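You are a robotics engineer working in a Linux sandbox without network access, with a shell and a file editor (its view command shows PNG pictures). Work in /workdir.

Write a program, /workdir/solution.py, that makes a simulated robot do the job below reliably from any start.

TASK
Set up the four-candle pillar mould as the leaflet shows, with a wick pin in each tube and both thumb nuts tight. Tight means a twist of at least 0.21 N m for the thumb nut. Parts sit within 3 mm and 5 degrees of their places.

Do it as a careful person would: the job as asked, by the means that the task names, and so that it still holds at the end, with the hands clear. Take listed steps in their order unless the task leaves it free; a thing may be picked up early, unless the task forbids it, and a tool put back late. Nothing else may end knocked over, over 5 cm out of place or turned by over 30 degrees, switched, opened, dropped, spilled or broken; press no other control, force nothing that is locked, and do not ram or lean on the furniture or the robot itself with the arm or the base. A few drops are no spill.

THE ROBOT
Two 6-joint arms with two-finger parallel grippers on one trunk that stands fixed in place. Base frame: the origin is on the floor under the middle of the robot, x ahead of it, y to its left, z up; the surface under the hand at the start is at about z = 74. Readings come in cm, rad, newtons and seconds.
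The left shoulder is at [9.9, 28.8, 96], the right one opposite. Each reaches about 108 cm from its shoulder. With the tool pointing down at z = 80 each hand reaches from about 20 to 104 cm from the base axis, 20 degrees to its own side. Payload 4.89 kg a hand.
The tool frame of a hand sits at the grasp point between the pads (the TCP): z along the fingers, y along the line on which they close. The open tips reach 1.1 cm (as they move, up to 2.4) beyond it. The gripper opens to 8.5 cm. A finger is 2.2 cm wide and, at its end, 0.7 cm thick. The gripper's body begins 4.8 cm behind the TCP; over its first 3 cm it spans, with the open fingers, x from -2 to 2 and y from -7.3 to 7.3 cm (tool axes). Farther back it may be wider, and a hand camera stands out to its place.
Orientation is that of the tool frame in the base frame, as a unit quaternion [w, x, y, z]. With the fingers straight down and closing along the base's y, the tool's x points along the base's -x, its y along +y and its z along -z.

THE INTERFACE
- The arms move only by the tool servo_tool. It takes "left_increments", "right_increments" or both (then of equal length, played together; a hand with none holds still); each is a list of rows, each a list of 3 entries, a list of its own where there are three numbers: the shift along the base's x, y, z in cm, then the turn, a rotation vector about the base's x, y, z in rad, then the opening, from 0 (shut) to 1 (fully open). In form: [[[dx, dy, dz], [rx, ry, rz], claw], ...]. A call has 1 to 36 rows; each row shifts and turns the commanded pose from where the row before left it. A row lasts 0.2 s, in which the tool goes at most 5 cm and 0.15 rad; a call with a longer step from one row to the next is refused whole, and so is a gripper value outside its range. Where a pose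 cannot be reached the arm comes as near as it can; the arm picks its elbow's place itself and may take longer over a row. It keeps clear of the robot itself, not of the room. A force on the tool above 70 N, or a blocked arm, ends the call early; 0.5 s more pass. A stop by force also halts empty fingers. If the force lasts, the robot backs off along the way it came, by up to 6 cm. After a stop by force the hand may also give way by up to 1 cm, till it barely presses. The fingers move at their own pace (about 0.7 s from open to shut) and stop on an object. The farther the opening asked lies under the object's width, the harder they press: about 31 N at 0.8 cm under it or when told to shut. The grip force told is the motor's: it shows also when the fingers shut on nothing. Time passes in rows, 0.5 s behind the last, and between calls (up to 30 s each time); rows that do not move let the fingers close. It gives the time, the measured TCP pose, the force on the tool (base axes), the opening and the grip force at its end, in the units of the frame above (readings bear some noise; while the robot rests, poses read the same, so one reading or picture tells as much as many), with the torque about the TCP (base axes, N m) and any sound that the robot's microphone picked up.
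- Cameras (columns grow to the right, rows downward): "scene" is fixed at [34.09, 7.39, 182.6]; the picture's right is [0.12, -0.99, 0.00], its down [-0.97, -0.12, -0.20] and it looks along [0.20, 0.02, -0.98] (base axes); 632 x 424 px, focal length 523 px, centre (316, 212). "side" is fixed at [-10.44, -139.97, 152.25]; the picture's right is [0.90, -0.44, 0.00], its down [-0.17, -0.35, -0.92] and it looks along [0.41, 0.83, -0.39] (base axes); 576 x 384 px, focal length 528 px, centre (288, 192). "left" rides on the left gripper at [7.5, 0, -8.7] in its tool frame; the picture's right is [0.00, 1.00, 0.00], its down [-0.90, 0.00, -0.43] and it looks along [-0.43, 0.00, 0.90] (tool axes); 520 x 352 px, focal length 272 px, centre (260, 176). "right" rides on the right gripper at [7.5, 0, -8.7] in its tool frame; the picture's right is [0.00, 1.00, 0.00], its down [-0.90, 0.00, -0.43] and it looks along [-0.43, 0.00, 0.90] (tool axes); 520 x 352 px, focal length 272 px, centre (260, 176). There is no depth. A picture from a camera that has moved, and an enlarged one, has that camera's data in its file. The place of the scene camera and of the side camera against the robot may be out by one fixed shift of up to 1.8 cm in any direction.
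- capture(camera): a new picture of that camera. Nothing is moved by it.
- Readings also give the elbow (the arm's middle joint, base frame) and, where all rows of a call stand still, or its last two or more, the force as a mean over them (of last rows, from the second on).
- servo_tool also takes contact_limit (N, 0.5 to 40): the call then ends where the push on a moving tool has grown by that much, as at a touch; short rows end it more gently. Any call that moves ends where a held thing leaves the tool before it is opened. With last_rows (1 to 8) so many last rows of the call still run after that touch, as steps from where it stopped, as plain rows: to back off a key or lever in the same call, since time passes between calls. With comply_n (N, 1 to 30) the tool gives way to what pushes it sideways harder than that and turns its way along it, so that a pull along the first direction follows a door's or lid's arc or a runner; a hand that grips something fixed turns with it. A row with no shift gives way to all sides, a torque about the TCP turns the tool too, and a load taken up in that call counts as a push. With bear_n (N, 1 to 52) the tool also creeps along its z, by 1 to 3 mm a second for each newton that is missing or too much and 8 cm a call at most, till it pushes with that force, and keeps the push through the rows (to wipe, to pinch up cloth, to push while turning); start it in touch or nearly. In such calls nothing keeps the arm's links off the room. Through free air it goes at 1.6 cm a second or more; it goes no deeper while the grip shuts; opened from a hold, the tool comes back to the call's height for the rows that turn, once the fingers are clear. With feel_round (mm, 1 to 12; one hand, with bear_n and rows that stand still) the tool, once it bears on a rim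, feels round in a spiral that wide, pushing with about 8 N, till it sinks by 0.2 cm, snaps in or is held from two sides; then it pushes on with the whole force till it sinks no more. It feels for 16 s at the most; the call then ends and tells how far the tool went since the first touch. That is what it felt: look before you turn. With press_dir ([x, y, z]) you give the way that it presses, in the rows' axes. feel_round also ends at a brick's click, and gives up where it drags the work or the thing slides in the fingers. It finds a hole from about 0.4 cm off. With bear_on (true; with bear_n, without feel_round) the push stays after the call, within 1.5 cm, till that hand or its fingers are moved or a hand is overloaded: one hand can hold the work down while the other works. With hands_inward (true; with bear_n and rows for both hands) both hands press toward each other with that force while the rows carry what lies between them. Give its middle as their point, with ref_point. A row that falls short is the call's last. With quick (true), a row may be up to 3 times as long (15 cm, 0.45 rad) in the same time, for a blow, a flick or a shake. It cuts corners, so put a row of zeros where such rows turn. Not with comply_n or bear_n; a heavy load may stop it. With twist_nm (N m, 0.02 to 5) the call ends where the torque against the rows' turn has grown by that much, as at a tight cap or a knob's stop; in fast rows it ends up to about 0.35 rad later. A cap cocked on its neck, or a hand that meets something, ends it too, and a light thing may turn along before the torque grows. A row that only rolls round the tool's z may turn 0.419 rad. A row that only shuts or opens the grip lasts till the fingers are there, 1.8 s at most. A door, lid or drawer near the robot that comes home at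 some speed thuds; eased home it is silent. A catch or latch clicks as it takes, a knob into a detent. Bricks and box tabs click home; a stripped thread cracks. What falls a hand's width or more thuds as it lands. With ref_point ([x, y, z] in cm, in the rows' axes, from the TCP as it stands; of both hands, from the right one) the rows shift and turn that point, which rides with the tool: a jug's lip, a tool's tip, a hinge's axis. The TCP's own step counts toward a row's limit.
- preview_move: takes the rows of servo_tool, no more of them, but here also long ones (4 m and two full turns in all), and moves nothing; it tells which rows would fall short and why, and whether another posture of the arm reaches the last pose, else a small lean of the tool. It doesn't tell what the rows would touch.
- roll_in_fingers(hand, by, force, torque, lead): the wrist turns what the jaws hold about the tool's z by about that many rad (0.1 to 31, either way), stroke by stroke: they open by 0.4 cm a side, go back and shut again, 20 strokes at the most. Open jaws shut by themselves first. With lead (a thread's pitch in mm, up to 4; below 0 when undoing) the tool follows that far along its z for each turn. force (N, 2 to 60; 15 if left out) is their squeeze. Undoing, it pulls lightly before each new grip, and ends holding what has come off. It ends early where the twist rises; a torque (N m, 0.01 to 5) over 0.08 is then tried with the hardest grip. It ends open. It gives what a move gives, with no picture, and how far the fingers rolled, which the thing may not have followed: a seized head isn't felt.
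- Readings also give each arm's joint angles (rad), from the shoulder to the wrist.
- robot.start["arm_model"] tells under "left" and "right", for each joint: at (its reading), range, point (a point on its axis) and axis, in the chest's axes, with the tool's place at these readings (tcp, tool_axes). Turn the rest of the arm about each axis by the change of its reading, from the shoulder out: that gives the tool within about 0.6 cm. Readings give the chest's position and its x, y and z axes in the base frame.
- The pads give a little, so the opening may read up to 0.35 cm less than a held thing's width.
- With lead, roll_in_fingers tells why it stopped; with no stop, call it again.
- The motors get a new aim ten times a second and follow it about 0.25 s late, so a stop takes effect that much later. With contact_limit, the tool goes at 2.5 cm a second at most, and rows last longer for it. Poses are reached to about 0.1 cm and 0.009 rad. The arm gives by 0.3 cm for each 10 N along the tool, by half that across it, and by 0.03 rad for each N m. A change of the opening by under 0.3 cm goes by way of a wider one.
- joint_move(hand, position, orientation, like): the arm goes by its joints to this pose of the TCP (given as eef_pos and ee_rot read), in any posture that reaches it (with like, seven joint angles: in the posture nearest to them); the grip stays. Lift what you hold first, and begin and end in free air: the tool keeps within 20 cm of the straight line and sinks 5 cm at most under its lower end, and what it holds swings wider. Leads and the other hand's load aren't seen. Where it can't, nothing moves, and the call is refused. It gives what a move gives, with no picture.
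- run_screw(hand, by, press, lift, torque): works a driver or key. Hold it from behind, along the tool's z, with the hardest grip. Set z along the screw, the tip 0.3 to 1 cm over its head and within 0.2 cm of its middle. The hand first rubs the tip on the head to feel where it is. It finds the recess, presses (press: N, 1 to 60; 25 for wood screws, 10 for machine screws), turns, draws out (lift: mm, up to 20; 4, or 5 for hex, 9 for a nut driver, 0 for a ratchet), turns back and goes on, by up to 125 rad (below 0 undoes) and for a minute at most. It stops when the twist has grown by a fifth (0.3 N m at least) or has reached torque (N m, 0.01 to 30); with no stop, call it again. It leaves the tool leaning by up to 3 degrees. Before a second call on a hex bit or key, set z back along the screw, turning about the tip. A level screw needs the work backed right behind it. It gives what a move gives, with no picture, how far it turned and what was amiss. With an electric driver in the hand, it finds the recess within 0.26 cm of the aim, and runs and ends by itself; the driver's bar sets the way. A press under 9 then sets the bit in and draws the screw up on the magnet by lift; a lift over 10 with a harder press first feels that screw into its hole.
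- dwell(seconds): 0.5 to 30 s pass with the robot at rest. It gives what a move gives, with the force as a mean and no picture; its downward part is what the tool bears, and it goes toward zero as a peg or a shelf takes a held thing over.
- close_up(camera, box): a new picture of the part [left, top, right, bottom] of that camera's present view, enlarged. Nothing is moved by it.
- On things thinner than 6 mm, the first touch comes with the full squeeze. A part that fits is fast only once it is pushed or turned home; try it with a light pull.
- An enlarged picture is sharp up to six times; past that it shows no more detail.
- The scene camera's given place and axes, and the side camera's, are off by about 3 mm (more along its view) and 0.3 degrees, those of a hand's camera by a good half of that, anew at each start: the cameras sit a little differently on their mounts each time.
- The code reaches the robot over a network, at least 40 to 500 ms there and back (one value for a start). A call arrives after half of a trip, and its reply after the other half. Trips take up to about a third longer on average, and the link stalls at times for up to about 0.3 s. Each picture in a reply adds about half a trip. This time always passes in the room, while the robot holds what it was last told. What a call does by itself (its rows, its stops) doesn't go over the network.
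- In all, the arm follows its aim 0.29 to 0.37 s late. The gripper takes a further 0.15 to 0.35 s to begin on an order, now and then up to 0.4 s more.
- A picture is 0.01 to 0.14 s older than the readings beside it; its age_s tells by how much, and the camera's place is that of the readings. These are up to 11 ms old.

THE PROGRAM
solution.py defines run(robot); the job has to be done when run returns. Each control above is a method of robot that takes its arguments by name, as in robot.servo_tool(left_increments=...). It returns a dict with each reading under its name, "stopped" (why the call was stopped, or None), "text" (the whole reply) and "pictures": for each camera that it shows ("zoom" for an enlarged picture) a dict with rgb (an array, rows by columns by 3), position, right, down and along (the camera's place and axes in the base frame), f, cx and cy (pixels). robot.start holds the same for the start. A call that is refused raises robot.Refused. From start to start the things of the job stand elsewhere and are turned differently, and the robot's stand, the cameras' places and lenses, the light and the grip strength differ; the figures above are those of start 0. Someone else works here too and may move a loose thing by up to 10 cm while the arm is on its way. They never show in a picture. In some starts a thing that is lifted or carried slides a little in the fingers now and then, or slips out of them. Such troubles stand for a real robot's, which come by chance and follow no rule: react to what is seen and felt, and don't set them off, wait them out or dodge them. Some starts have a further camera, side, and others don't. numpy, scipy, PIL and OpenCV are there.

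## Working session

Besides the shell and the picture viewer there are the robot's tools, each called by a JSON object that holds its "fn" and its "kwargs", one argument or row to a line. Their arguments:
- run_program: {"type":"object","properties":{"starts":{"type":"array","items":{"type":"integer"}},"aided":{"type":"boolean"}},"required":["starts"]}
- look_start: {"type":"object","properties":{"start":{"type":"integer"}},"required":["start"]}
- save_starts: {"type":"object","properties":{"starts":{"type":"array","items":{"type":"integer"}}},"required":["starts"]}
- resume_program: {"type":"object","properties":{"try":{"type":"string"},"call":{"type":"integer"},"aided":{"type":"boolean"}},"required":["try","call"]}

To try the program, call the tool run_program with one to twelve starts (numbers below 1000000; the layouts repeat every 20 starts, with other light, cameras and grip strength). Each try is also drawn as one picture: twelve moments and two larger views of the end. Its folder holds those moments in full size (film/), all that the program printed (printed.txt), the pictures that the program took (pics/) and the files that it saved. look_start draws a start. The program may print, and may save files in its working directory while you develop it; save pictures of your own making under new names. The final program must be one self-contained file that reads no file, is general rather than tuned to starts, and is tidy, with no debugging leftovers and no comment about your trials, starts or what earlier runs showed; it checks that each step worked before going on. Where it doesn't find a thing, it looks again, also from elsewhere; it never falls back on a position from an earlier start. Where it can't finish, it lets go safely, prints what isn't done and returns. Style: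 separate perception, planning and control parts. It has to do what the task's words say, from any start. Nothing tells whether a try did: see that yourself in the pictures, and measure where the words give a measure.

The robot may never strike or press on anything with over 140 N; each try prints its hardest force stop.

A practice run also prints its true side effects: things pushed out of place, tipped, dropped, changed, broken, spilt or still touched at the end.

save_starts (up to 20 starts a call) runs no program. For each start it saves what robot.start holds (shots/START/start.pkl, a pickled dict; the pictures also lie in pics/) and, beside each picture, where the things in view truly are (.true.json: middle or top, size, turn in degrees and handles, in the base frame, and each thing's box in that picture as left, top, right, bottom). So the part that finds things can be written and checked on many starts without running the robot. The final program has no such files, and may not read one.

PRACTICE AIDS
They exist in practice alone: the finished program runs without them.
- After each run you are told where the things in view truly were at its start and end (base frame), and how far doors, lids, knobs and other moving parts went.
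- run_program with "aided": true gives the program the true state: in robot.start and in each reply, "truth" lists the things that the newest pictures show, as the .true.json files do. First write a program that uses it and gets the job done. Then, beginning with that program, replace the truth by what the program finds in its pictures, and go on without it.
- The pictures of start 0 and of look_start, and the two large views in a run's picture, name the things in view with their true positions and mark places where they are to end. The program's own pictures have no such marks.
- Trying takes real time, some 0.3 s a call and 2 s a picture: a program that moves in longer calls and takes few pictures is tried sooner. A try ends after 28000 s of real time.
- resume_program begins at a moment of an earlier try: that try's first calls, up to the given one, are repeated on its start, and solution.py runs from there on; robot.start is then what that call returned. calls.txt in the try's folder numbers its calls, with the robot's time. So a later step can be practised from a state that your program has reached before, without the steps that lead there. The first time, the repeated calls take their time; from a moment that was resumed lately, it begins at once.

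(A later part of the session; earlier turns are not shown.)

{"fn": "run_program", "kwargs": {
  "starts": [3209,3313,3434,3555,3676,3797,3818,3939,4041,4168,4292,4300],
  "aided": false
}}

```text
start 3209: the program ran to its end; ended at 1559 s after 544 calls; force stops 0; side effects: none; picture: runs/037_start3209/film.png
truly, at the start (base frame, cm): wick pin middle [61.5, 26.0, 80.6], turned -117.0 degrees; mould seal middle [52.1, 35.4, 75.0], turned -75.0 degrees; mould tube middle [52.3, -12.4, 78.5], turned -102.0 degrees; wick pin middle [58.8, 35.9, 80.6], turned -97.0 degrees; mould seal middle [52.1, -0.9, 75.0], turned -35.0 degrees; mould tube middle [77.4, -22.4, 78.5], turned 165.0 degrees; wick pin middle [56.5, 26.9, 80.6], turned -56.0 degrees; mould seal middle [53.8, 19.7, 75.0], turned -22.0 degrees; mould tube middle [53.7, -20.1, 78.5], turned 129.0 degrees; wick pin middle [60.2, 9.3, 80.6], turned -80.0 degrees; mould seal middle [58.8, 43.2, 75.0], turned -104.0 degrees; mould tube middle [74.4, -35.0, 78.5], turned -29.0 degrees; pouring trough middle [83.6, 4.6, 75.1], turned -78.0 degrees; spacer sleeve middle [70.5, -21.5, 75.0], turned -33.0 degrees; spacer sleeve middle [59.7, -14.1, 75.0], turned -144.0 degrees; thumb nut middle [80.7, -15.7, 74.8], turned 73.0 degrees
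truly, at the end (base frame, cm): wick pin middle [67.9, 1.3, 81.3], turned -128.0 degrees; mould seal middle [67.9, 6.7, 76.6], turned -168.0 degrees; mould tube middle [68.1, -4.1, 81.0], turned 79.0 degrees; wick pin middle [68.0, 12.1, 81.3], turned -72.0 degrees; mould seal middle [68.0, -4.1, 76.6], turned 57.0 degrees; mould tube middle [68.0, 1.4, 81.0], turned -104.0 degrees; wick pin middle [67.9, 6.7, 81.3], turned -52.0 degrees; mould seal middle [68.0, 1.4, 76.6], turned 70.0 degrees; mould tube middle [68.0, 12.1, 81.0], turned 39.0 degrees; wick pin middle [68.0, -4.1, 81.3], turned -107.0 degrees; mould seal middle [68.0, 12.1, 76.6], turned 173.0 degrees; mould tube middle [67.9, 6.7, 81.0], turned -120.0 degrees; pouring trough middle [68.0, 4.0, 86.1], turned -90.0 degrees; spacer sleeve middle [68.0, 16.8, 86.9], turned -124.0 degrees; spacer sleeve middle [68.0, -8.7, 86.9], turned -89.0 degrees; thumb nut middle [68.0, 16.8, 88.7], turned 97.0 degrees
Trying again: the tube slipped out of the fingers.
Trying again: the fingers missed the spacer sleeve.
Trying again: the thumb nut slipped out of the fingers.
Done: all parts are home, and both thumb nuts bear at least 0.26 N m.

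start 3313: the program ran to its end; ended at 1572 s after 471 calls; force stops 0; side effects: none; picture: runs/037_start3313/film.png
truly, at the start (base frame, cm): wick pin middle [56.6, 25.8, 80.6], turned -72.0 degrees; mould seal middle [52.9, -13.5, 75.0], turned 139.0 degrees; mould tube middle [65.8, -31.7, 78.5], turned 98.0 degrees; wick pin middle [63.1, 10.3, 80.6], turned -77.0 degrees; mould seal middle [73.8, 13.8, 75.0], turned -168.0 degrees; mould tube middle [52.7, -31.0, 78.5], turned -95.0 degrees; wick pin middle [63.0, 18.2, 80.6], turned -54.0 degrees; mould seal middle [54.0, 32.8, 75.0], turned 69.0 degrees; mould tube middle [84.4, -34.5, 78.5], turned 22.0 degrees; wick pin middle [52.9, 5.7, 80.6], turned -64.0 degrees; mould seal middle [54.1, 12.1, 75.0], turned -171.0 degrees; mould tube middle [87.7, -8.3, 78.5], turned 94.0 degrees; pouring trough middle [79.4, -10.0, 75.1], turned -94.0 degrees; spacer sleeve middle [63.6, -37.9, 75.0], turned -46.0 degrees; spacer sleeve middle [76.2, -32.6, 75.0], turned -115.0 degrees; thumb nut middle [56.1, -21.4, 74.8], turned 147.0 degrees
truly, at the end (base frame, cm): wick pin middle [68.0, -2.9, 81.3], turned -33.0 degrees; mould seal middle [68.0, -19.2, 76.6], turned -130.0 degrees; mould tube middle [68.0, -19.2, 81.0], turned 172.0 degrees; wick pin middle [68.0, -19.2, 81.3], turned -106.0 degrees; mould seal middle [68.0, -8.4, 76.6], turned 101.0 degrees; mould tube middle [68.0, -13.8, 81.0], turned -6.0 degrees; wick pin middle [68.0, -8.3, 81.3], turned -51.0 degrees; mould seal middle [68.0, -3.0, 76.6], turned -18.0 degrees; mould tube middle [68.0, -8.4, 81.0], turned -69.0 degrees; wick pin middle [68.0, -13.8, 81.3], turned -76.0 degrees; mould seal middle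 [68.0, -13.8, 76.6], turned -76.0 degrees; mould tube middle [68.0, -3.0, 81.0], turned 4.0 degrees; pouring trough middle [68.0, -11.1, 86.1], turned -90.0 degrees; spacer sleeve middle [68.0, 1.7, 86.9], turned -135.0 degrees; spacer sleeve middle [68.0, -23.8, 86.9], turned -24.0 degrees; thumb nut middle [68.0, -23.8, 88.7], turned 152.0 degrees
Done: all parts are home, and both thumb nuts bear at least 0.26 N m.

start 3434: the program ran to its end; ended at 1621 s after 480 calls; force stops 0; side effects: none; picture: runs/037_start3434/film.png
truly, at the start (base frame, cm): wick pin middle [53.0, 35.1, 80.6], turned -105.0 degrees; mould seal middle [72.0, 18.3, 75.0], turned 120.0 degrees; mould tube middle [61.7, -36.2, 78.5], turned -33.0 degrees; wick pin middle [62.7, 23.0, 80.6], turned -70.0 degrees; mould seal middle [46.4, 10.2, 75.0], turned 160.0 degrees; mould tube middle [51.8, -20.9, 78.5], turned -20.0 degrees; wick pin middle [55.4, 20.3, 80.6], turned -88.0 degrees; mould seal middle [46.5, 21.2, 75.0], turned -68.0 degrees; mould tube middle [60.0, -29.3, 78.5], turned 72.0 degrees; wick pin middle [54.6, 10.3, 80.6], turned -75.0 degrees; mould seal middle [69.6, 39.9, 75.0], turned -24.0 degrees; mould tube middle [82.8, -21.9, 78.5], turned 176.0 degrees; pouring trough middle [73.6, -4.1, 75.1], turned -93.0 degrees; spacer sleeve middle [75.8, -22.6, 75.0], turned 46.0 degrees; spacer sleeve middle [52.5, 1.9, 75.0], turned 147.0 degrees; thumb nut middle [50.1, -3.4, 74.8], turned 129.0 degrees
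truly, at the end (base frame, cm): wick pin middle [62.9, 7.1, 81.3], turned -71.0 degrees; mould seal middle [62.9, -3.7, 76.6], turned -147.0 degrees; mould tube middle [62.9, 7.1, 81.0], turned -123.0 degrees; wick pin middle [62.9, 1.7, 81.3], turned -55.0 degrees; mould seal middle [63.0, -9.1, 76.6], turned -105.0 degrees; mould tube middle [63.0, -9.1, 81.0], turned 71.0 degrees; wick pin middle [62.9, -3.7, 81.3], turned -98.0 degrees; mould seal middle [62.9, 1.7, 76.6], turned -161.0 degrees; mould tube middle [63.0, -3.7, 81.0], turned -169.0 degrees; wick pin middle [62.9, -9.1, 81.3], turned -107.0 degrees; mould seal middle [62.9, 7.0, 76.6], turned -117.0 degrees; mould tube middle [62.9, 1.7, 81.0], turned 86.0 degrees; pouring trough middle [62.9, -1.0, 86.1], turned -90.0 degrees; spacer sleeve middle [62.9, -13.8, 86.9], turned 135.0 degrees; spacer sleeve middle [63.0, 11.7, 86.9], turned 73.0 degrees; thumb nut middle [62.9, -13.8, 88.7], turned 127.0 degrees
Done: all parts are home, and both thumb nuts bear at least 0.26 N m.

start 3555: the program ran to its end; ended at 1428 s after 460 calls; force stops 0; side effects: none; picture: runs/037_start3555/film.png
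truly, at the start (base frame, cm): wick pin middle [65.0, 31.8, 80.6], turned -100.0 degrees; mould seal middle [61.7, 7.0, 75.0], turned 79.0 degrees; mould tube middle [56.5, -19.2, 78.5], turned -99.0 degrees; wick pin middle [54.2, 14.4, 80.6], turned -91.0 degrees; mould seal middle [73.5, 14.0, 75.0], turned 100.0 degrees; mould tube middle [64.1, -37.2, 78.5], turned -156.0 degrees; wick pin middle [70.9, 20.1, 80.6], turned -81.0 degrees; mould seal middle [84.6, 39.4, 75.0], turned -160.0 degrees; mould tube middle [69.9, -27.7, 78.5], turned 153.0 degrees; wick pin middle [55.7, 5.4, 80.6], turned -64.0 degrees; mould seal middle [57.7, -0.4, 75.0], turned 3.0 degrees; mould tube middle [82.9, -37.3, 78.5], turned 52.0 degrees; pouring trough middle [84.4, 1.9, 75.1], turned -87.0 degrees; spacer sleeve middle [80.5, -29.3, 75.0], turned 94.0 degrees; spacer sleeve middle [56.4, -33.3, 75.0], turned -73.0 degrees; thumb nut middle [63.9, -7.8, 74.8], turned 81.0 degrees
truly, at the end (base frame, cm): wick pin middle [72.9, 2.1, 81.3], turned -72.0 degrees; mould seal middle [72.9, -14.1, 76.6], turned 170.0 degrees; mould tube middle [72.9, -8.7, 81.0], turned -10.0 degrees; wick pin middle [72.9, -14.1, 81.3], turned -128.0 degrees; mould seal middle [72.9, -3.4, 76.6], turned -51.0 degrees; mould tube middle [72.9, -3.4, 81.0], turned 113.0 degrees; wick pin middle [72.9, -8.7, 81.3], turned -82.0 degrees; mould seal middle [72.9, 2.0, 76.6], turned 105.0 degrees; mould tube middle [73.0, -14.1, 81.0], turned -117.0 degrees; wick pin middle [72.9, -3.3, 81.3], turned -52.0 degrees; mould seal middle [73.0, -8.7, 76.6], turned 123.0 degrees; mould tube middle [72.9, 2.0, 81.0], turned -38.0 degrees; pouring trough middle [72.9, -6.0, 86.1], turned -90.0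 degrees; spacer sleeve middle [72.9, -18.8, 86.9], turned -176.0 degrees; spacer sleeve middle [73.0, 6.7, 86.9], turned -164.0 degrees; thumb nut middle [73.0, 6.8, 88.7], turned 172.0 degrees
Trying again: the fingers missed the seal.
Done: all parts are home, and both thumb nuts bear at least 0.26 N m.

start 3676: the program ran to its end; ended at 1425 s after 473 calls; force stops 0; side effects: none; picture: runs/037_start3676/film.png
truly, at the start (base frame, cm): wick pin middle [54.5, 29.2, 80.6], turned -60.0 degrees; mould seal middle [52.0, 15.8, 75.0], turned 87.0 degrees; mould tube middle [56.6, -48.2, 78.5], turned -12.0 degrees; wick pin middle [62.4, 25.3, 80.6], turned -63.0 degrees; mould seal middle [85.0, 30.0, 75.0], turned 168.0 degrees; mould tube middle [92.5, -27.0, 78.5], turned -132.0 degrees; wick pin middle [58.5, 18.8, 80.6], turned -79.0 degrees; mould seal middle [59.1, 37.8, 75.0], turned 45.0 degrees; mould tube middle [58.3, 3.2, 78.5], turned -136.0 degrees; wick pin middle [67.0, 19.0, 80.6], turned -126.0 degrees; mould seal middle [73.6, 18.0, 75.0], turned -20.0 degrees; mould tube middle [70.7, -48.9, 78.5], turned 83.0 degrees; pouring trough middle [82.9, 5.9, 75.1], turned 95.0 degrees; spacer sleeve middle [90.6, -6.3, 75.0], turned 21.0 degrees; spacer sleeve middle [75.2, -33.9, 75.0], turned 94.0 degrees; thumb nut middle [50.0, -40.0, 74.8], turned 179.0 degrees
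truly, at the end (base frame, cm): wick pin middle [68.0, 2.1, 81.3], turned -27.0 degrees; mould seal middle [68.0, -8.6, 76.6], turned 177.0 degrees; mould tube middle [68.0, -8.7, 81.0], turned 79.0 degrees; wick pin middle [68.0, -3.3, 81.3], turned -50.0 degrees; mould seal middle [68.0, -3.3, 76.6], turned 80.0 degrees; mould tube middle [68.0, 2.1, 81.0], turned 138.0 degrees; wick pin middle [68.0, -14.1, 81.3], turned -108.0 degrees; mould seal middle [68.0, 2.1, 76.6], turned -44.0 degrees; mould tube middle [68.0, -14.0, 81.0], turned -46.0 degrees; wick pin middle [68.0, -8.7, 81.3], turned -129.0 degrees; mould seal middle [68.0, -14.1, 76.6], turned 72.0 degrees; mould tube middle [68.0, -3.3, 81.0], turned -7.0 degrees; pouring trough middle [68.0, -6.0, 86.1], turned 90.0 degrees; spacer sleeve middle [68.0, 6.8, 86.9], turned -70.0 degrees; spacer sleeve middle [67.9, -18.8, 86.9], turned -177.0 degrees; thumb nut middle [68.0, 6.8, 88.7], turned -125.0 degrees
Done: all parts are home, and both thumb nuts bear at least 0.26 N m.

start 3797: the program ran to its end; ended at 1349 s after 466 calls; force stops 0; side effects: none; picture: runs/037_start3797/film.png
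truly, at the start (base frame, cm): wick pin middle [51.4, 34.2, 80.6], turned -92.0 degrees; mould seal middle [78.5, 40.0, 75.0], turned -40.0 degrees; mould tube middle [60.2, -24.3, 78.5], turned -36.0 degrees; wick pin middle [60.8, 21.2, 80.6], turned -53.0 degrees; mould seal middle [52.7, 3.2, 75.0], turned 68.0 degrees; mould tube middle [62.3, -32.9, 78.5], turned -56.0 degrees; wick pin middle [56.9, 10.3, 80.6], turned -102.0 degrees; mould seal middle [58.2, 35.3, 75.0], turned -20.0 degrees; mould tube middle [88.5, -15.7, 78.5], turned -16.0 degrees; wick pin middle [60.7, 4.3, 80.6], turned -92.0 degrees; mould seal middle [86.3, 3.4, 75.0], turned 82.0 degrees; mould tube middle [49.3, -18.7, 78.5], turned 133.0 degrees; pouring trough middle [77.8, 1.6, 75.1], turned -94.0 degrees; spacer sleeve middle [54.2, -5.1, 75.0], turned 74.0 degrees; spacer sleeve middle [80.1, -20.0, 75.0], turned -130.0 degrees; thumb nut middle [76.0, -41.1, 74.8], turned -137.0 degrees
truly, at the end (base frame, cm): wick pin middle [67.9, 7.0, 81.3], turned -57.0 degrees; mould seal middle [67.9, 1.6, 76.6], turned -125.0 degrees; mould tube middle [67.9, -9.1, 81.0], turned 54.0 degrees; wick pin middle [67.9, 1.6, 81.3], turned -54.0 degrees; mould seal middle [67.9, -9.1, 76.6], turned 165.0 degrees; mould tube middle [67.9, 7.0, 81.0], turned -151.0 degrees; wick pin middle [67.9, -3.7, 81.3], turned -122.0 degrees; mould seal middle [67.8, -3.7, 76.6], turned 72.0 degrees; mould tube middle [67.8, -3.7, 81.0], turned 75.0 degrees; wick pin middle [67.9, -9.1, 81.3], turned -130.0 degrees; mould seal middle [67.9, 7.0, 76.6], turned -18.0 degrees; mould tube middle [67.9, 1.6, 81.0], turned 42.0 degrees; pouring trough middle [67.9, -1.1, 86.1], turned -90.0 degrees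; spacer sleeve middle [67.9, 11.7, 86.9], turned -15.0 degrees; spacer sleeve middle [67.9, -13.8, 86.9], turned -45.0 degrees; thumb nut middle [67.9, 11.8, 88.7], turned -78.0 degrees
Trying again: the fingers missed the seal.
Done: all parts are home, and both thumb nuts bear at least 0.26 N m.

start 3818: the program ran to its end; ended at 1381 s after 463 calls; force stops 0; side effects: none; picture: runs/037_start3818/film.png
truly, at the start (base frame, cm): wick pin middle [59.2, 38.0, 80.6], turned -100.0 degrees; mould seal middle [63.3, 22.4, 75.0], turned 115.0 degrees; mould tube middle [79.0, -35.2, 78.5], turned -50.0 degrees; wick pin middle [63.7, 35.2, 80.6], turned -89.0 degrees; mould seal middle [78.1, 43.2, 75.0], turned 51.0 degrees; mould tube middle [53.6, -18.9, 78.5], turned 155.0 degrees; wick pin middle [53.0, 10.0, 80.6], turned -113.0 degrees; mould seal middle [51.1, 24.0, 75.0], turned -137.0 degrees; mould tube middle [62.2, -23.3, 78.5], turned -116.0 degrees; wick pin middle [59.1, 13.6, 80.6], turned -57.0 degrees; mould seal middle [85.0, -1.6, 75.0], turned -150.0 degrees; mould tube middle [83.6, -15.4, 78.5], turned 110.0 degrees; pouring trough middle [84.9, 20.0, 75.1], turned 82.0 degrees; spacer sleeve middle [56.3, -25.0, 75.0], turned -121.0 degrees; spacer sleeve middle [58.2, -8.3, 75.0], turned 175.0 degrees; thumb nut middle [67.6, -33.5, 74.8], turned -9.0 degrees
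truly, at the end (base frame, cm): wick pin middle [67.9, 7.1, 81.3], turned -75.0 degrees; mould seal middle [68.0, -9.1, 76.6], turned -154.0 degrees; mould tube middle [67.9, 7.0, 81.0], turned -141.0 degrees; wick pin middle [67.9, 1.7, 81.3], turned -75.0 degrees; mould seal middle [67.9, 1.7, 76.6], turned -36.0 degrees; mould tube middle [68.0, -9.1, 81.0], turned -115.0 degrees; wick pin middle [67.9, -3.7, 81.3], turned -126.0 degrees; mould seal middle [67.9, -3.7, 76.6], turned -47.0 degrees; mould tube middle [67.9, 1.7, 81.0], turned 153.0 degrees; wick pin middle [67.9, -9.1, 81.3], turned -103.0 degrees; mould seal middle [67.9, 7.1, 76.6], turned 124.0 degrees; mould tube middle [68.0, -3.7, 81.0], turned -160.0 degrees; pouring trough middle [67.9, -1.0, 86.1], turned 90.0 degrees; spacer sleeve middle [67.9, 11.7, 86.9], turned 149.0 degrees; spacer sleeve middle [67.9, -13.8, 86.9], turned -95.0 degrees; thumb nut middle [68.0, 11.8, 88.7], turned 46.0 degrees
Trying again: the fingers missed the thumb nut.
Done: all parts are home, and both thumb nuts bear at least 0.26 N m.

start 3939: the program ran to its end; ended at 1407 s after 477 calls; force stops 0; side effects: none; picture: runs/037_start3939/film.png
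truly, at the start (base frame, cm): wick pin middle [67.0, 23.3, 80.6], turned -60.0 degrees; mould seal middle [83.9, 28.0, 75.0], turned 48.0 degrees; mould tube middle [86.2, -35.8, 78.5], turned 84.0 degrees; wick pin middle [62.0, 24.7, 80.6], turned -68.0 degrees; mould seal middle [58.1, -16.1, 75.0], turned -127.0 degrees; mould tube middle [62.6, -27.1, 78.5], turned 128.0 degrees; wick pin middle [66.7, 18.1, 80.6], turned -75.0 degrees; mould seal middle [75.0, 17.4, 75.0], turned -77.0 degrees; mould tube middle [73.5, -34.9, 78.5], turned 39.0 degrees; wick pin middle [57.2, 15.5, 80.6], turned -76.0 degrees; mould seal middle [63.6, 42.5, 75.0], turned -31.0 degrees; mould tube middle [61.4, -53.8, 78.5], turned 20.0 degrees; pouring trough middle [81.9, -7.6, 75.1], turned -102.0 degrees; spacer sleeve middle [54.7, -28.8, 75.0], turned 33.0 degrees; spacer sleeve middle [54.8, 6.0, 75.0], turned -74.0 degrees; thumb nut middle [76.7, -26.4, 74.8], turned -169.0 degrees
truly, at the end (base frame, cm): wick pin middle [68.0, -3.3, 81.3], turned -51.0 degrees; mould seal middle [68.0, -3.3, 76.6], turned -40.0 degrees; mould tube middle [68.0, -3.3, 81.0], turned -6.0 degrees; wick pin middle [67.9, 2.1, 81.3], turned -33.0 degrees; mould seal middle [67.9, -14.1, 76.6], turned -53.0 degrees; mould tube middle [67.9, -14.2, 81.0], turned -142.0 degrees; wick pin middle [68.0, -8.8, 81.3], turned -83.0 degrees; mould seal middle [68.0, -8.7, 76.6], turned 12.0 degrees; mould tube middle [67.9, -8.7, 81.0], turned 128.0 degrees; wick pin middle [67.9, -14.1, 81.3], turned -108.0 degrees; mould seal middle [67.9, 2.1, 76.6], turned -122.0 degrees; mould tube middle [68.0, 2.1, 81.0], turned -70.0 degrees; pouring trough middle [68.0, -6.0, 86.1], turned -90.0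 degrees; spacer sleeve middle [67.9, -18.8, 86.9], turned 123.0 degrees; spacer sleeve middle [68.0, 6.8, 86.9], turned -165.0 degrees; thumb nut middle [68.0, -18.8, 88.7], turned -171.0 degrees
Trying again: the fingers missed the seal.
Done: all parts are home, and both thumb nuts bear at least 0.26 N m.

start 4041: the program ran to its end; ended at 2223 s after 562 calls; force stops 0; side effects: none; picture: runs/037_start4041/film.png
truly, at the start (base frame, cm): wick pin middle [63.0, 27.5, 80.6], turned -103.0 degrees; mould seal middle [70.5, 28.9, 75.0], turned -76.0 degrees; mould tube middle [86.9, -6.7, 78.5], turned 79.0 degrees; wick pin middle [62.1, 23.0, 80.6], turned -114.0 degrees; mould seal middle [80.7, 42.6, 75.0], turned -114.0 degrees; mould tube middle [79.3, -28.3, 78.5], turned -111.0 degrees; wick pin middle [62.4, 18.5, 80.6], turned -70.0 degrees; mould seal middle [79.9, 24.1, 75.0], turned -29.0 degrees; mould tube middle [56.9, -16.4, 78.5], turned 148.0 degrees; wick pin middle [59.0, 5.0, 80.6], turned -113.0 degrees; mould seal middle [54.9, -5.8, 75.0], turned 118.0 degrees; mould tube middle [68.7, -31.9, 78.5], turned 37.0 degrees; pouring trough middle [78.4, 0.7, 75.1], turned -85.0 degrees; spacer sleeve middle [52.2, 15.3, 75.0], turned 158.0 degrees; spacer sleeve middle [65.5, -20.6, 75.0], turned -56.0 degrees; thumb nut middle [48.2, -29.9, 74.8], turned 82.0 degrees
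truly, at the end (base frame, cm): wick pin middle [68.0, 7.0, 81.3], turned -73.0 degrees; mould seal middle [68.0, 1.7, 76.6], turned -169.0 degrees; mould tube middle [68.0, 7.0, 81.0], turned -11.0 degrees; wick pin middle [68.0, 1.7, 81.3], turned -99.0 degrees; mould seal middle [68.0, 7.0, 76.6], turned 145.0 degrees; mould tube middle [68.0, -3.8, 81.0], turned -21.0 degrees; wick pin middle [68.0, -3.8, 81.3], turned -84.0 degrees; mould seal middle [68.0, -3.8, 76.6], turned 57.0 degrees; mould tube middle [68.0, -9.2, 81.0], turned -123.0 degrees; wick pin middle [68.0, -9.2, 81.3], turned -150.0 degrees; mould seal middle [68.0, -9.1, 76.6], turned -145.0 degrees; mould tube middle [68.0, 1.6, 81.0], turned -55.0 degrees; pouring trough middle [68.0, -1.1, 86.1], turned -90.0 degrees; spacer sleeve middle [68.0, -13.8, 86.9], turned -112.0 degrees; spacer sleeve middle [68.0, 11.7, 86.9], turned 165.0 degrees; thumb nut middle [68.0, 11.7, 88.7], turned 164.0 degrees
Trying again: the wick pin slipped out of the fingers.
Trying again: the thumb nuts don't stay tight.
Done: all parts are home, and both thumb nuts bear at least 0.26 N m.

start 4168: the program ran to its end; ended at 1450 s after 455 calls; force stops 0; side effects: none; picture: runs/037_start4168/film.png
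truly, at the start (base frame, cm): wick pin middle [60.3, 22.9, 80.6], turned -127.0 degrees; mould seal middle [75.1, 14.3, 75.0], turned -84.0 degrees; mould tube middle [80.8, -54.1, 78.5], turned -41.0 degrees; wick pin middle [68.4, 1.9, 80.6], turned -83.0 degrees; mould seal middle [56.6, -14.0, 75.0], turned 14.0 degrees; mould tube middle [55.5, -34.6, 78.5], turned 66.0 degrees; wick pin middle [64.7, 9.0, 80.6], turned -97.0 degrees; mould seal middle [87.4, -3.6, 75.0], turned 141.0 degrees; mould tube middle [71.7, -40.9, 78.5], turned -146.0 degrees; wick pin middle [56.1, -4.2, 80.6], turned -110.0 degrees; mould seal middle [75.0, 23.6, 75.0], turned -71.0 degrees; mould tube middle [84.9, -47.4, 78.5], turned -171.0 degrees; pouring trough middle [86.7, -22.7, 75.1], turned 69.0 degrees; spacer sleeve middle [64.3, -49.0, 75.0], turned 48.0 degrees; spacer sleeve middle [79.0, -60.6, 75.0], turned -23.0 degrees; thumb nut middle [64.5, -22.1, 74.8], turned -26.0 degrees
truly, at the end (base frame, cm): wick pin middle [73.0, -8.0, 81.3], turned -77.0 degrees; mould seal middle [73.0, -18.7, 76.6], turned 8.0 degrees; mould tube middle [73.0, -8.0, 81.0], turned -131.0 degrees; wick pin middle [72.9, -18.7, 81.3], turned -83.0 degrees; mould seal middle [72.9, -24.1, 76.6], turned 101.0 degrees; mould tube middle [73.0, -18.7, 81.0], turned 156.0 degrees; wick pin middle [73.0, -13.4, 81.3], turned -98.0 degrees; mould seal middle [73.0, -13.4, 76.6], turned 57.0 degrees; mould tube middle [73.0, -24.1, 81.0], turned -56.0 degrees; wick pin middle [73.0, -24.1, 81.3], turned -148.0 degrees; mould seal middle [73.0, -8.0, 76.6], turned -162.0 degrees; mould tube middle [73.0, -13.4, 81.0], turned 100.0 degrees; pouring trough middle [73.0, -16.1, 86.1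], turned 90.0 degrees; spacer sleeve middle [73.0, -28.8, 86.9], turned 136.0 degrees; spacer sleeve middle [73.0, -3.3, 86.9], turned -113.0 degrees; thumb nut middle [73.0, -3.2, 88.7], turned -5.0 degrees
Done: all parts are home, and both thumb nuts bear at least 0.26 N m.

start 4292: the program ran to its end; ended at 1432 s after 466 calls; force stops 0; side effects: none; picture: runs/037_start4292/film.png
truly, at the start (base frame, cm): wick pin middle [65.7, 29.4, 80.6], turned -93.0 degrees; mould seal middle [60.5, 41.9, 75.0], turned -23.0 degrees; mould tube middle [61.9, -18.6, 78.5], turned -7.0 degrees; wick pin middle [73.2, 12.0, 80.6], turned -98.0 degrees; mould seal middle [56.7, 2.8, 75.0], turned -164.0 degrees; mould tube middle [64.2, -34.7, 78.5], turned -62.0 degrees; wick pin middle [55.3, 10.9, 80.6], turned -92.0 degrees; mould seal middle [57.2, 18.2, 75.0], turned -108.0 degrees; mould tube middle [80.3, -26.1, 78.5], turned -103.0 degrees; wick pin middle [69.7, 18.8, 80.6], turned -75.0 degrees; mould seal middle [81.4, 38.0, 75.0], turned -120.0 degrees; mould tube middle [88.1, -36.3, 78.5], turned 80.0 degrees; pouring trough middle [89.2, -4.7, 75.1], turned -94.0 degrees; spacer sleeve middle [63.8, -8.1, 75.0], turned 151.0 degrees; spacer sleeve middle [65.3, -1.3, 75.0], turned -29.0 degrees; thumb nut middle [56.7, -36.4, 74.8], turned 47.0 degrees
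truly, at the end (base frame, cm): wick pin middle [72.9, 2.0, 81.3], turned -58.0 degrees; mould seal middle [72.9, 2.0, 76.6], turned -114.0 degrees; mould tube middle [72.9, -8.7, 81.0], turned 83.0 degrees; wick pin middle [72.9, -3.4, 81.3], turned -55.0 degrees; mould seal middle [72.9, -8.7, 76.6], turned -75.0 degrees; mould tube middle [72.9, -3.4, 81.0], turned -152.0 degrees; wick pin middle [72.9, -14.2, 81.3], turned -129.0 degrees; mould seal middle [72.9, -14.1, 76.6], turned -18.0 degrees; mould tube middle [72.9, -14.1, 81.0], turned -13.0 degrees; wick pin middle [72.9, -8.8, 81.3], turned -83.0 degrees; mould seal middle [72.9, -3.4, 76.6], turned 147.0 degrees; mould tube middle [72.9, 2.0, 81.0], turned -10.0 degrees; pouring trough middle [72.9, -6.1, 86.1], turned -90.0 degrees; spacer sleeve middle [72.9, -18.8, 86.9], turned -120.0 degrees; spacer sleeve middle [72.9, 6.7, 86.9], turned -120.0 degrees; thumb nut middle [72.9, 6.8, 88.7], turned 119.0 degrees
Done: all parts are home, and both thumb nuts bear at least 0.26 N m.

start 4300: the program ran to its end; ended at 1469 s after 461 calls; force stops 0; side effects: none; picture: runs/037_start4300/film.png
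truly, at the start (base frame, cm): wick pin middle [46.1, 34.1, 80.6], turned -97.0 degrees; mould seal middle [67.7, 25.4, 75.0], turned -130.0 degrees; mould tube middle [50.9, 3.9, 78.5], turned -105.0 degrees; wick pin middle [53.8, 29.8, 80.6], turned -86.0 degrees; mould seal middle [64.0, 44.8, 75.0], turned -116.0 degrees; mould tube middle [51.1, -7.4, 78.5], turned -176.0 degrees; wick pin middle [58.3, 32.7, 80.6], turned -76.0 degrees; mould seal middle [50.5, 14.8, 75.0], turned 167.0 degrees; mould tube middle [53.9, -36.8, 78.5], turned -24.0 degrees; wick pin middle [54.2, 23.5, 80.6], turned -106.0 degrees; mould seal middle [79.4, 34.1, 75.0], turned -16.0 degrees; mould tube middle [50.0, -24.1, 78.5], turned -130.0 degrees; pouring trough middle [74.9, -5.8, 75.1], turned -102.0 degrees; spacer sleeve middle [61.0, -30.3, 75.0], turned 26.0 degrees; spacer sleeve middle [63.1, -41.6, 75.0], turned 20.0 degrees; thumb nut middle [50.4, -16.3, 74.8], turned 101.0 degrees
truly, at the end (base frame, cm): wick pin middle [62.9, 12.1, 81.3], turned -63.0 degrees; mould seal middle [63.0, 1.4, 76.6], turned -37.0 degrees; mould tube middle [63.0, 1.4, 81.0], turned -15.0 degrees; wick pin middle [63.0, 1.4, 81.3], turned -96.0 degrees; mould seal middle [62.9, 12.1, 76.6], turned 155.0 degrees; mould tube middle [63.0, -4.1, 81.0], turned -86.0 degrees; wick pin middle [62.9, 6.7, 81.3], turned -58.0 degrees; mould seal middle [63.0, -4.1, 76.6], turned -94.0 degrees; mould tube middle [62.9, 12.1, 81.0], turned -114.0 degrees; wick pin middle [63.0, -4.0, 81.3], turned -145.0 degrees; mould seal middle [62.9, 6.7, 76.6], turned -106.0 degrees; mould tube middle [62.9, 6.7, 81.0], turned 140.0 degrees; pouring trough middle [62.9, 4.0, 86.1], turned -90.0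 degrees; spacer sleeve middle [63.0, -8.7, 86.9], turned 116.0 degrees; spacer sleeve middle [62.9, 16.8, 86.9], turned -71.0 degrees; thumb nut middle [62.9, 16.8, 88.7], turned -168.0 degrees
Done: all parts are home, and both thumb nuts bear at least 0.26 N m.
```

```bash
cd /workdir/dev; cat ends.py; python3 ends.py $(ls ../runs | grep ^037_); cd ../runs; for r in 037_*; do echo -n "$r rolls: "; awk '{if($4=="roll_in_fingers") printf "%d(%.0fs) ", $1, $2-p; p=$2}' $r/calls.txt; echo; done; tail -12 037_start4041/calls.txt
```

```text
# last hand-camera pictures and last film frame of each run
import sys,glob,re
from PIL import Image
rows=[]
for run in sys.argv[1:]:
    P=sorted(glob.glob(f'../runs/{run}/pics/*.png'),key=lambda p:int(re.findall(r'(\d+)_[a-z]+\.png',p)[0]))[-3:]
    F=Image.open(f'../runs/{run}/film.png').crop((0,600,640,1000))
    rows.append([F.resize((400,250))]+[Image.open(p).convert('RGB').resize((370,250)) for p in P])
W=Image.new('RGB',(400+3*370,250*len(rows)))
for j,r in enumerate(rows):
    x=0
    for im in r: W.paste(im,(x,250*j)); x+=im.width
W.save('m.png')
037_start3209 rolls: 407(62s) 408(40s) 478(63s) 479(40s) 486(51s) 487(11s) 496(50s) 507(17s) 
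037_start3313 rolls: 384(65s) 385(42s) 406(65s) 407(41s) 413(52s) 414(13s) 423(52s) 434(14s) 
037_start3434 rolls: 395(66s) 396(42s) 417(65s) 418(41s) 425(52s) 426(12s) 435(52s) 444(16s) 
037_start3555 rolls: 377(63s) 378(40s) 397(64s) 398(40s) 405(51s) 406(11s) 416(49s) 425(14s) 
037_start3676 rolls: 385(64s) 386(40s) 407(65s) 408(42s) 414(53s) 415(12s) 426(64s) 427(12s) 438(43s) 
037_start3797 rolls: 380(62s) 381(40s) 402(63s) 403(41s) 410(51s) 411(12s) 420(49s) 430(17s) 
037_start3818 rolls: 377(66s) 378(41s) 397(63s) 398(41s) 404(52s) 405(12s) 416(50s) 428(16s) 
037_start3939 rolls: 390(63s) 391(40s) 413(65s) 414(41s) 421(53s) 422(11s) 431(51s) 441(15s) 
037_start4041 rolls: 365(64s) 366(42s) 385(64s) 386(42s) 392(52s) 393(12s) 402(61s) 411(66s) 441(62s) 442(49s) 465(62s) 466(39s) 484(29s) 500(12s) 509(60s) 510(44s) 527(85s) 528(30s) 
037_start4168 rolls: 357(64s) 358(41s) 395(63s) 396(42s) 403(53s) 404(12s) 413(50s) 422(42s) 
037_start4292 rolls: 383(64s) 384(40s) 405(62s) 406(41s) 412(52s) 413(12s) 422(50s) 431(13s) 
037_start4300 rolls: 375(64s) 376(41s) 396(64s) 397(40s) 404(51s) 405(12s) 414(51s) 426(15s) 
551 2199.9 s servo_tool
552 2202.4 s servo_tool
553 2204.3 s servo_tool
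554 2205.9 s servo_tool
555 2207.7 s servo_tool
556 2211.0 s servo_tool
557 2211.3 s capture
558 2214.6 s servo_tool
559 2214.9 s capture
560 2217.7 s servo_tool
561 2218.0 s capture
562 2222.8 s servo_tool
```

View /workdir/dev/m.png

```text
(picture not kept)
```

```bash
cd /workdir; cmp solution.py runs/037_start4300/solution.py && echo "same as the file that was run"; sed -n 1,24p solution.py; echo ---; grep -n "open(\|pickle\|truth\|imwrite\|np.load\|sleep" solution.py; echo "--- prints"; grep -n "print(" solution.py; echo "--- comments"; grep -n "#" solution.py | grep -v "# ----\|# ===="; grep -n -i "trial\|earlier run\|debug\|TODO\|start [0-9]" solution.py
```

```text
same as the file that was run
"""Sets up the four-candle pillar mould in the order of its leaflet.

Wick pins, seals, tubes, pouring trough, spacer sleeves, thumb nuts. Lengths are in cm and
angles in rad, in the robot's base frame. The file has four parts: the shapes of the kit and
of the gripper, perception, planning, and control.
"""
from contextlib import suppress
from dataclasses import dataclass, field, replace
from functools import cached_property
from itertools import chain, product

import cv2
import numpy as np
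from scipy import ndimage
from scipy.spatial import cKDTree
from scipy.spatial.transform import Rotation

# =============================================================================================
# Shapes
# =============================================================================================

UP = np.array([0.0, 0.0, 1.0])
POINTING_DOWN = Rotation.from_quat([0, 1, 0, 0])

---
--- prints
2112:                print(f"Trying again: {setback}.")
2131:                print(f"While leaving off: {trouble}.")
2144:        print(f"Done: all parts are home, and both thumb nuts bear at least {TIGHT} N m.")
2146:        print(f"Stopping: {impasse}. Not done: {', '.join(job.not_done())}.")
--- comments
19:# Shapes
122:    frusta: tuple = ()        # lower radius, upper radius, lower height, upper height, x
123:    plate: tuple = ()         # length, width, height
124:    walls: tuple = ()         # length, width, height
125:    reversible: bool = False  # both ends are alike
126:    rings: tuple = ()         # sharp circles seen from above: radius, height, +1 if brighter inside
127:    under_rings: tuple = ()   # those seen when it is upside down
128:    top_lead: float = 0.0     # by how much the former outscore the latter when it is upright
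129:    channel: int = 0          # the colour channel in which the rings stand out
130:    least_score: float = 0.0  # the share of the rings that shows when it stands on the table
131:    width: float = 0.0        # where the fingers hold it when it stands
132:    tips: float = 0.0         # height of the finger tips then
133:    stretches: tuple = ()     # where they can hold it when it has fallen: from, to, width
134:    lean: float = 0.1         # from how far aslant it still settles on its end
135:    places: tuple = ()        # where it goes, along the base
136:    entry: float = 0.0        # height of its underside when it first meets what it goes onto
137:    seat: float = 0.0         # height of its underside when it is home
138:    lead_in: float = 0.45     # how far past its entry it has to be before it may be pushed
278:BODY_BOXES = np.array([[[-2.0, -4.3, -10.5], [2.0, 4.3, -PALM]],     # the body
279:                       [[-4.5, -4.5, -30.0], [4.5, 4.5, -10.3]],     # the wrist
280:                       [[3.5, -1.4, -13.0], [10.0, 1.4, -8.6]],      # the camera
281:                       [[-5.6, -1.6, -12.6], [-3.0, 1.6, -8.6]]])    # the box opposite to it
319:# Perception
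1075:# Planning
1080:WALL, LEAFLET = 72.0, 18.0    # how far left of the base's middle, and how far behind it, they may begin
1457:# Control
1464:NUT_FRICTION = 0.0135    # the N m that the pads pass to a thumb nut for each N of their grip
```

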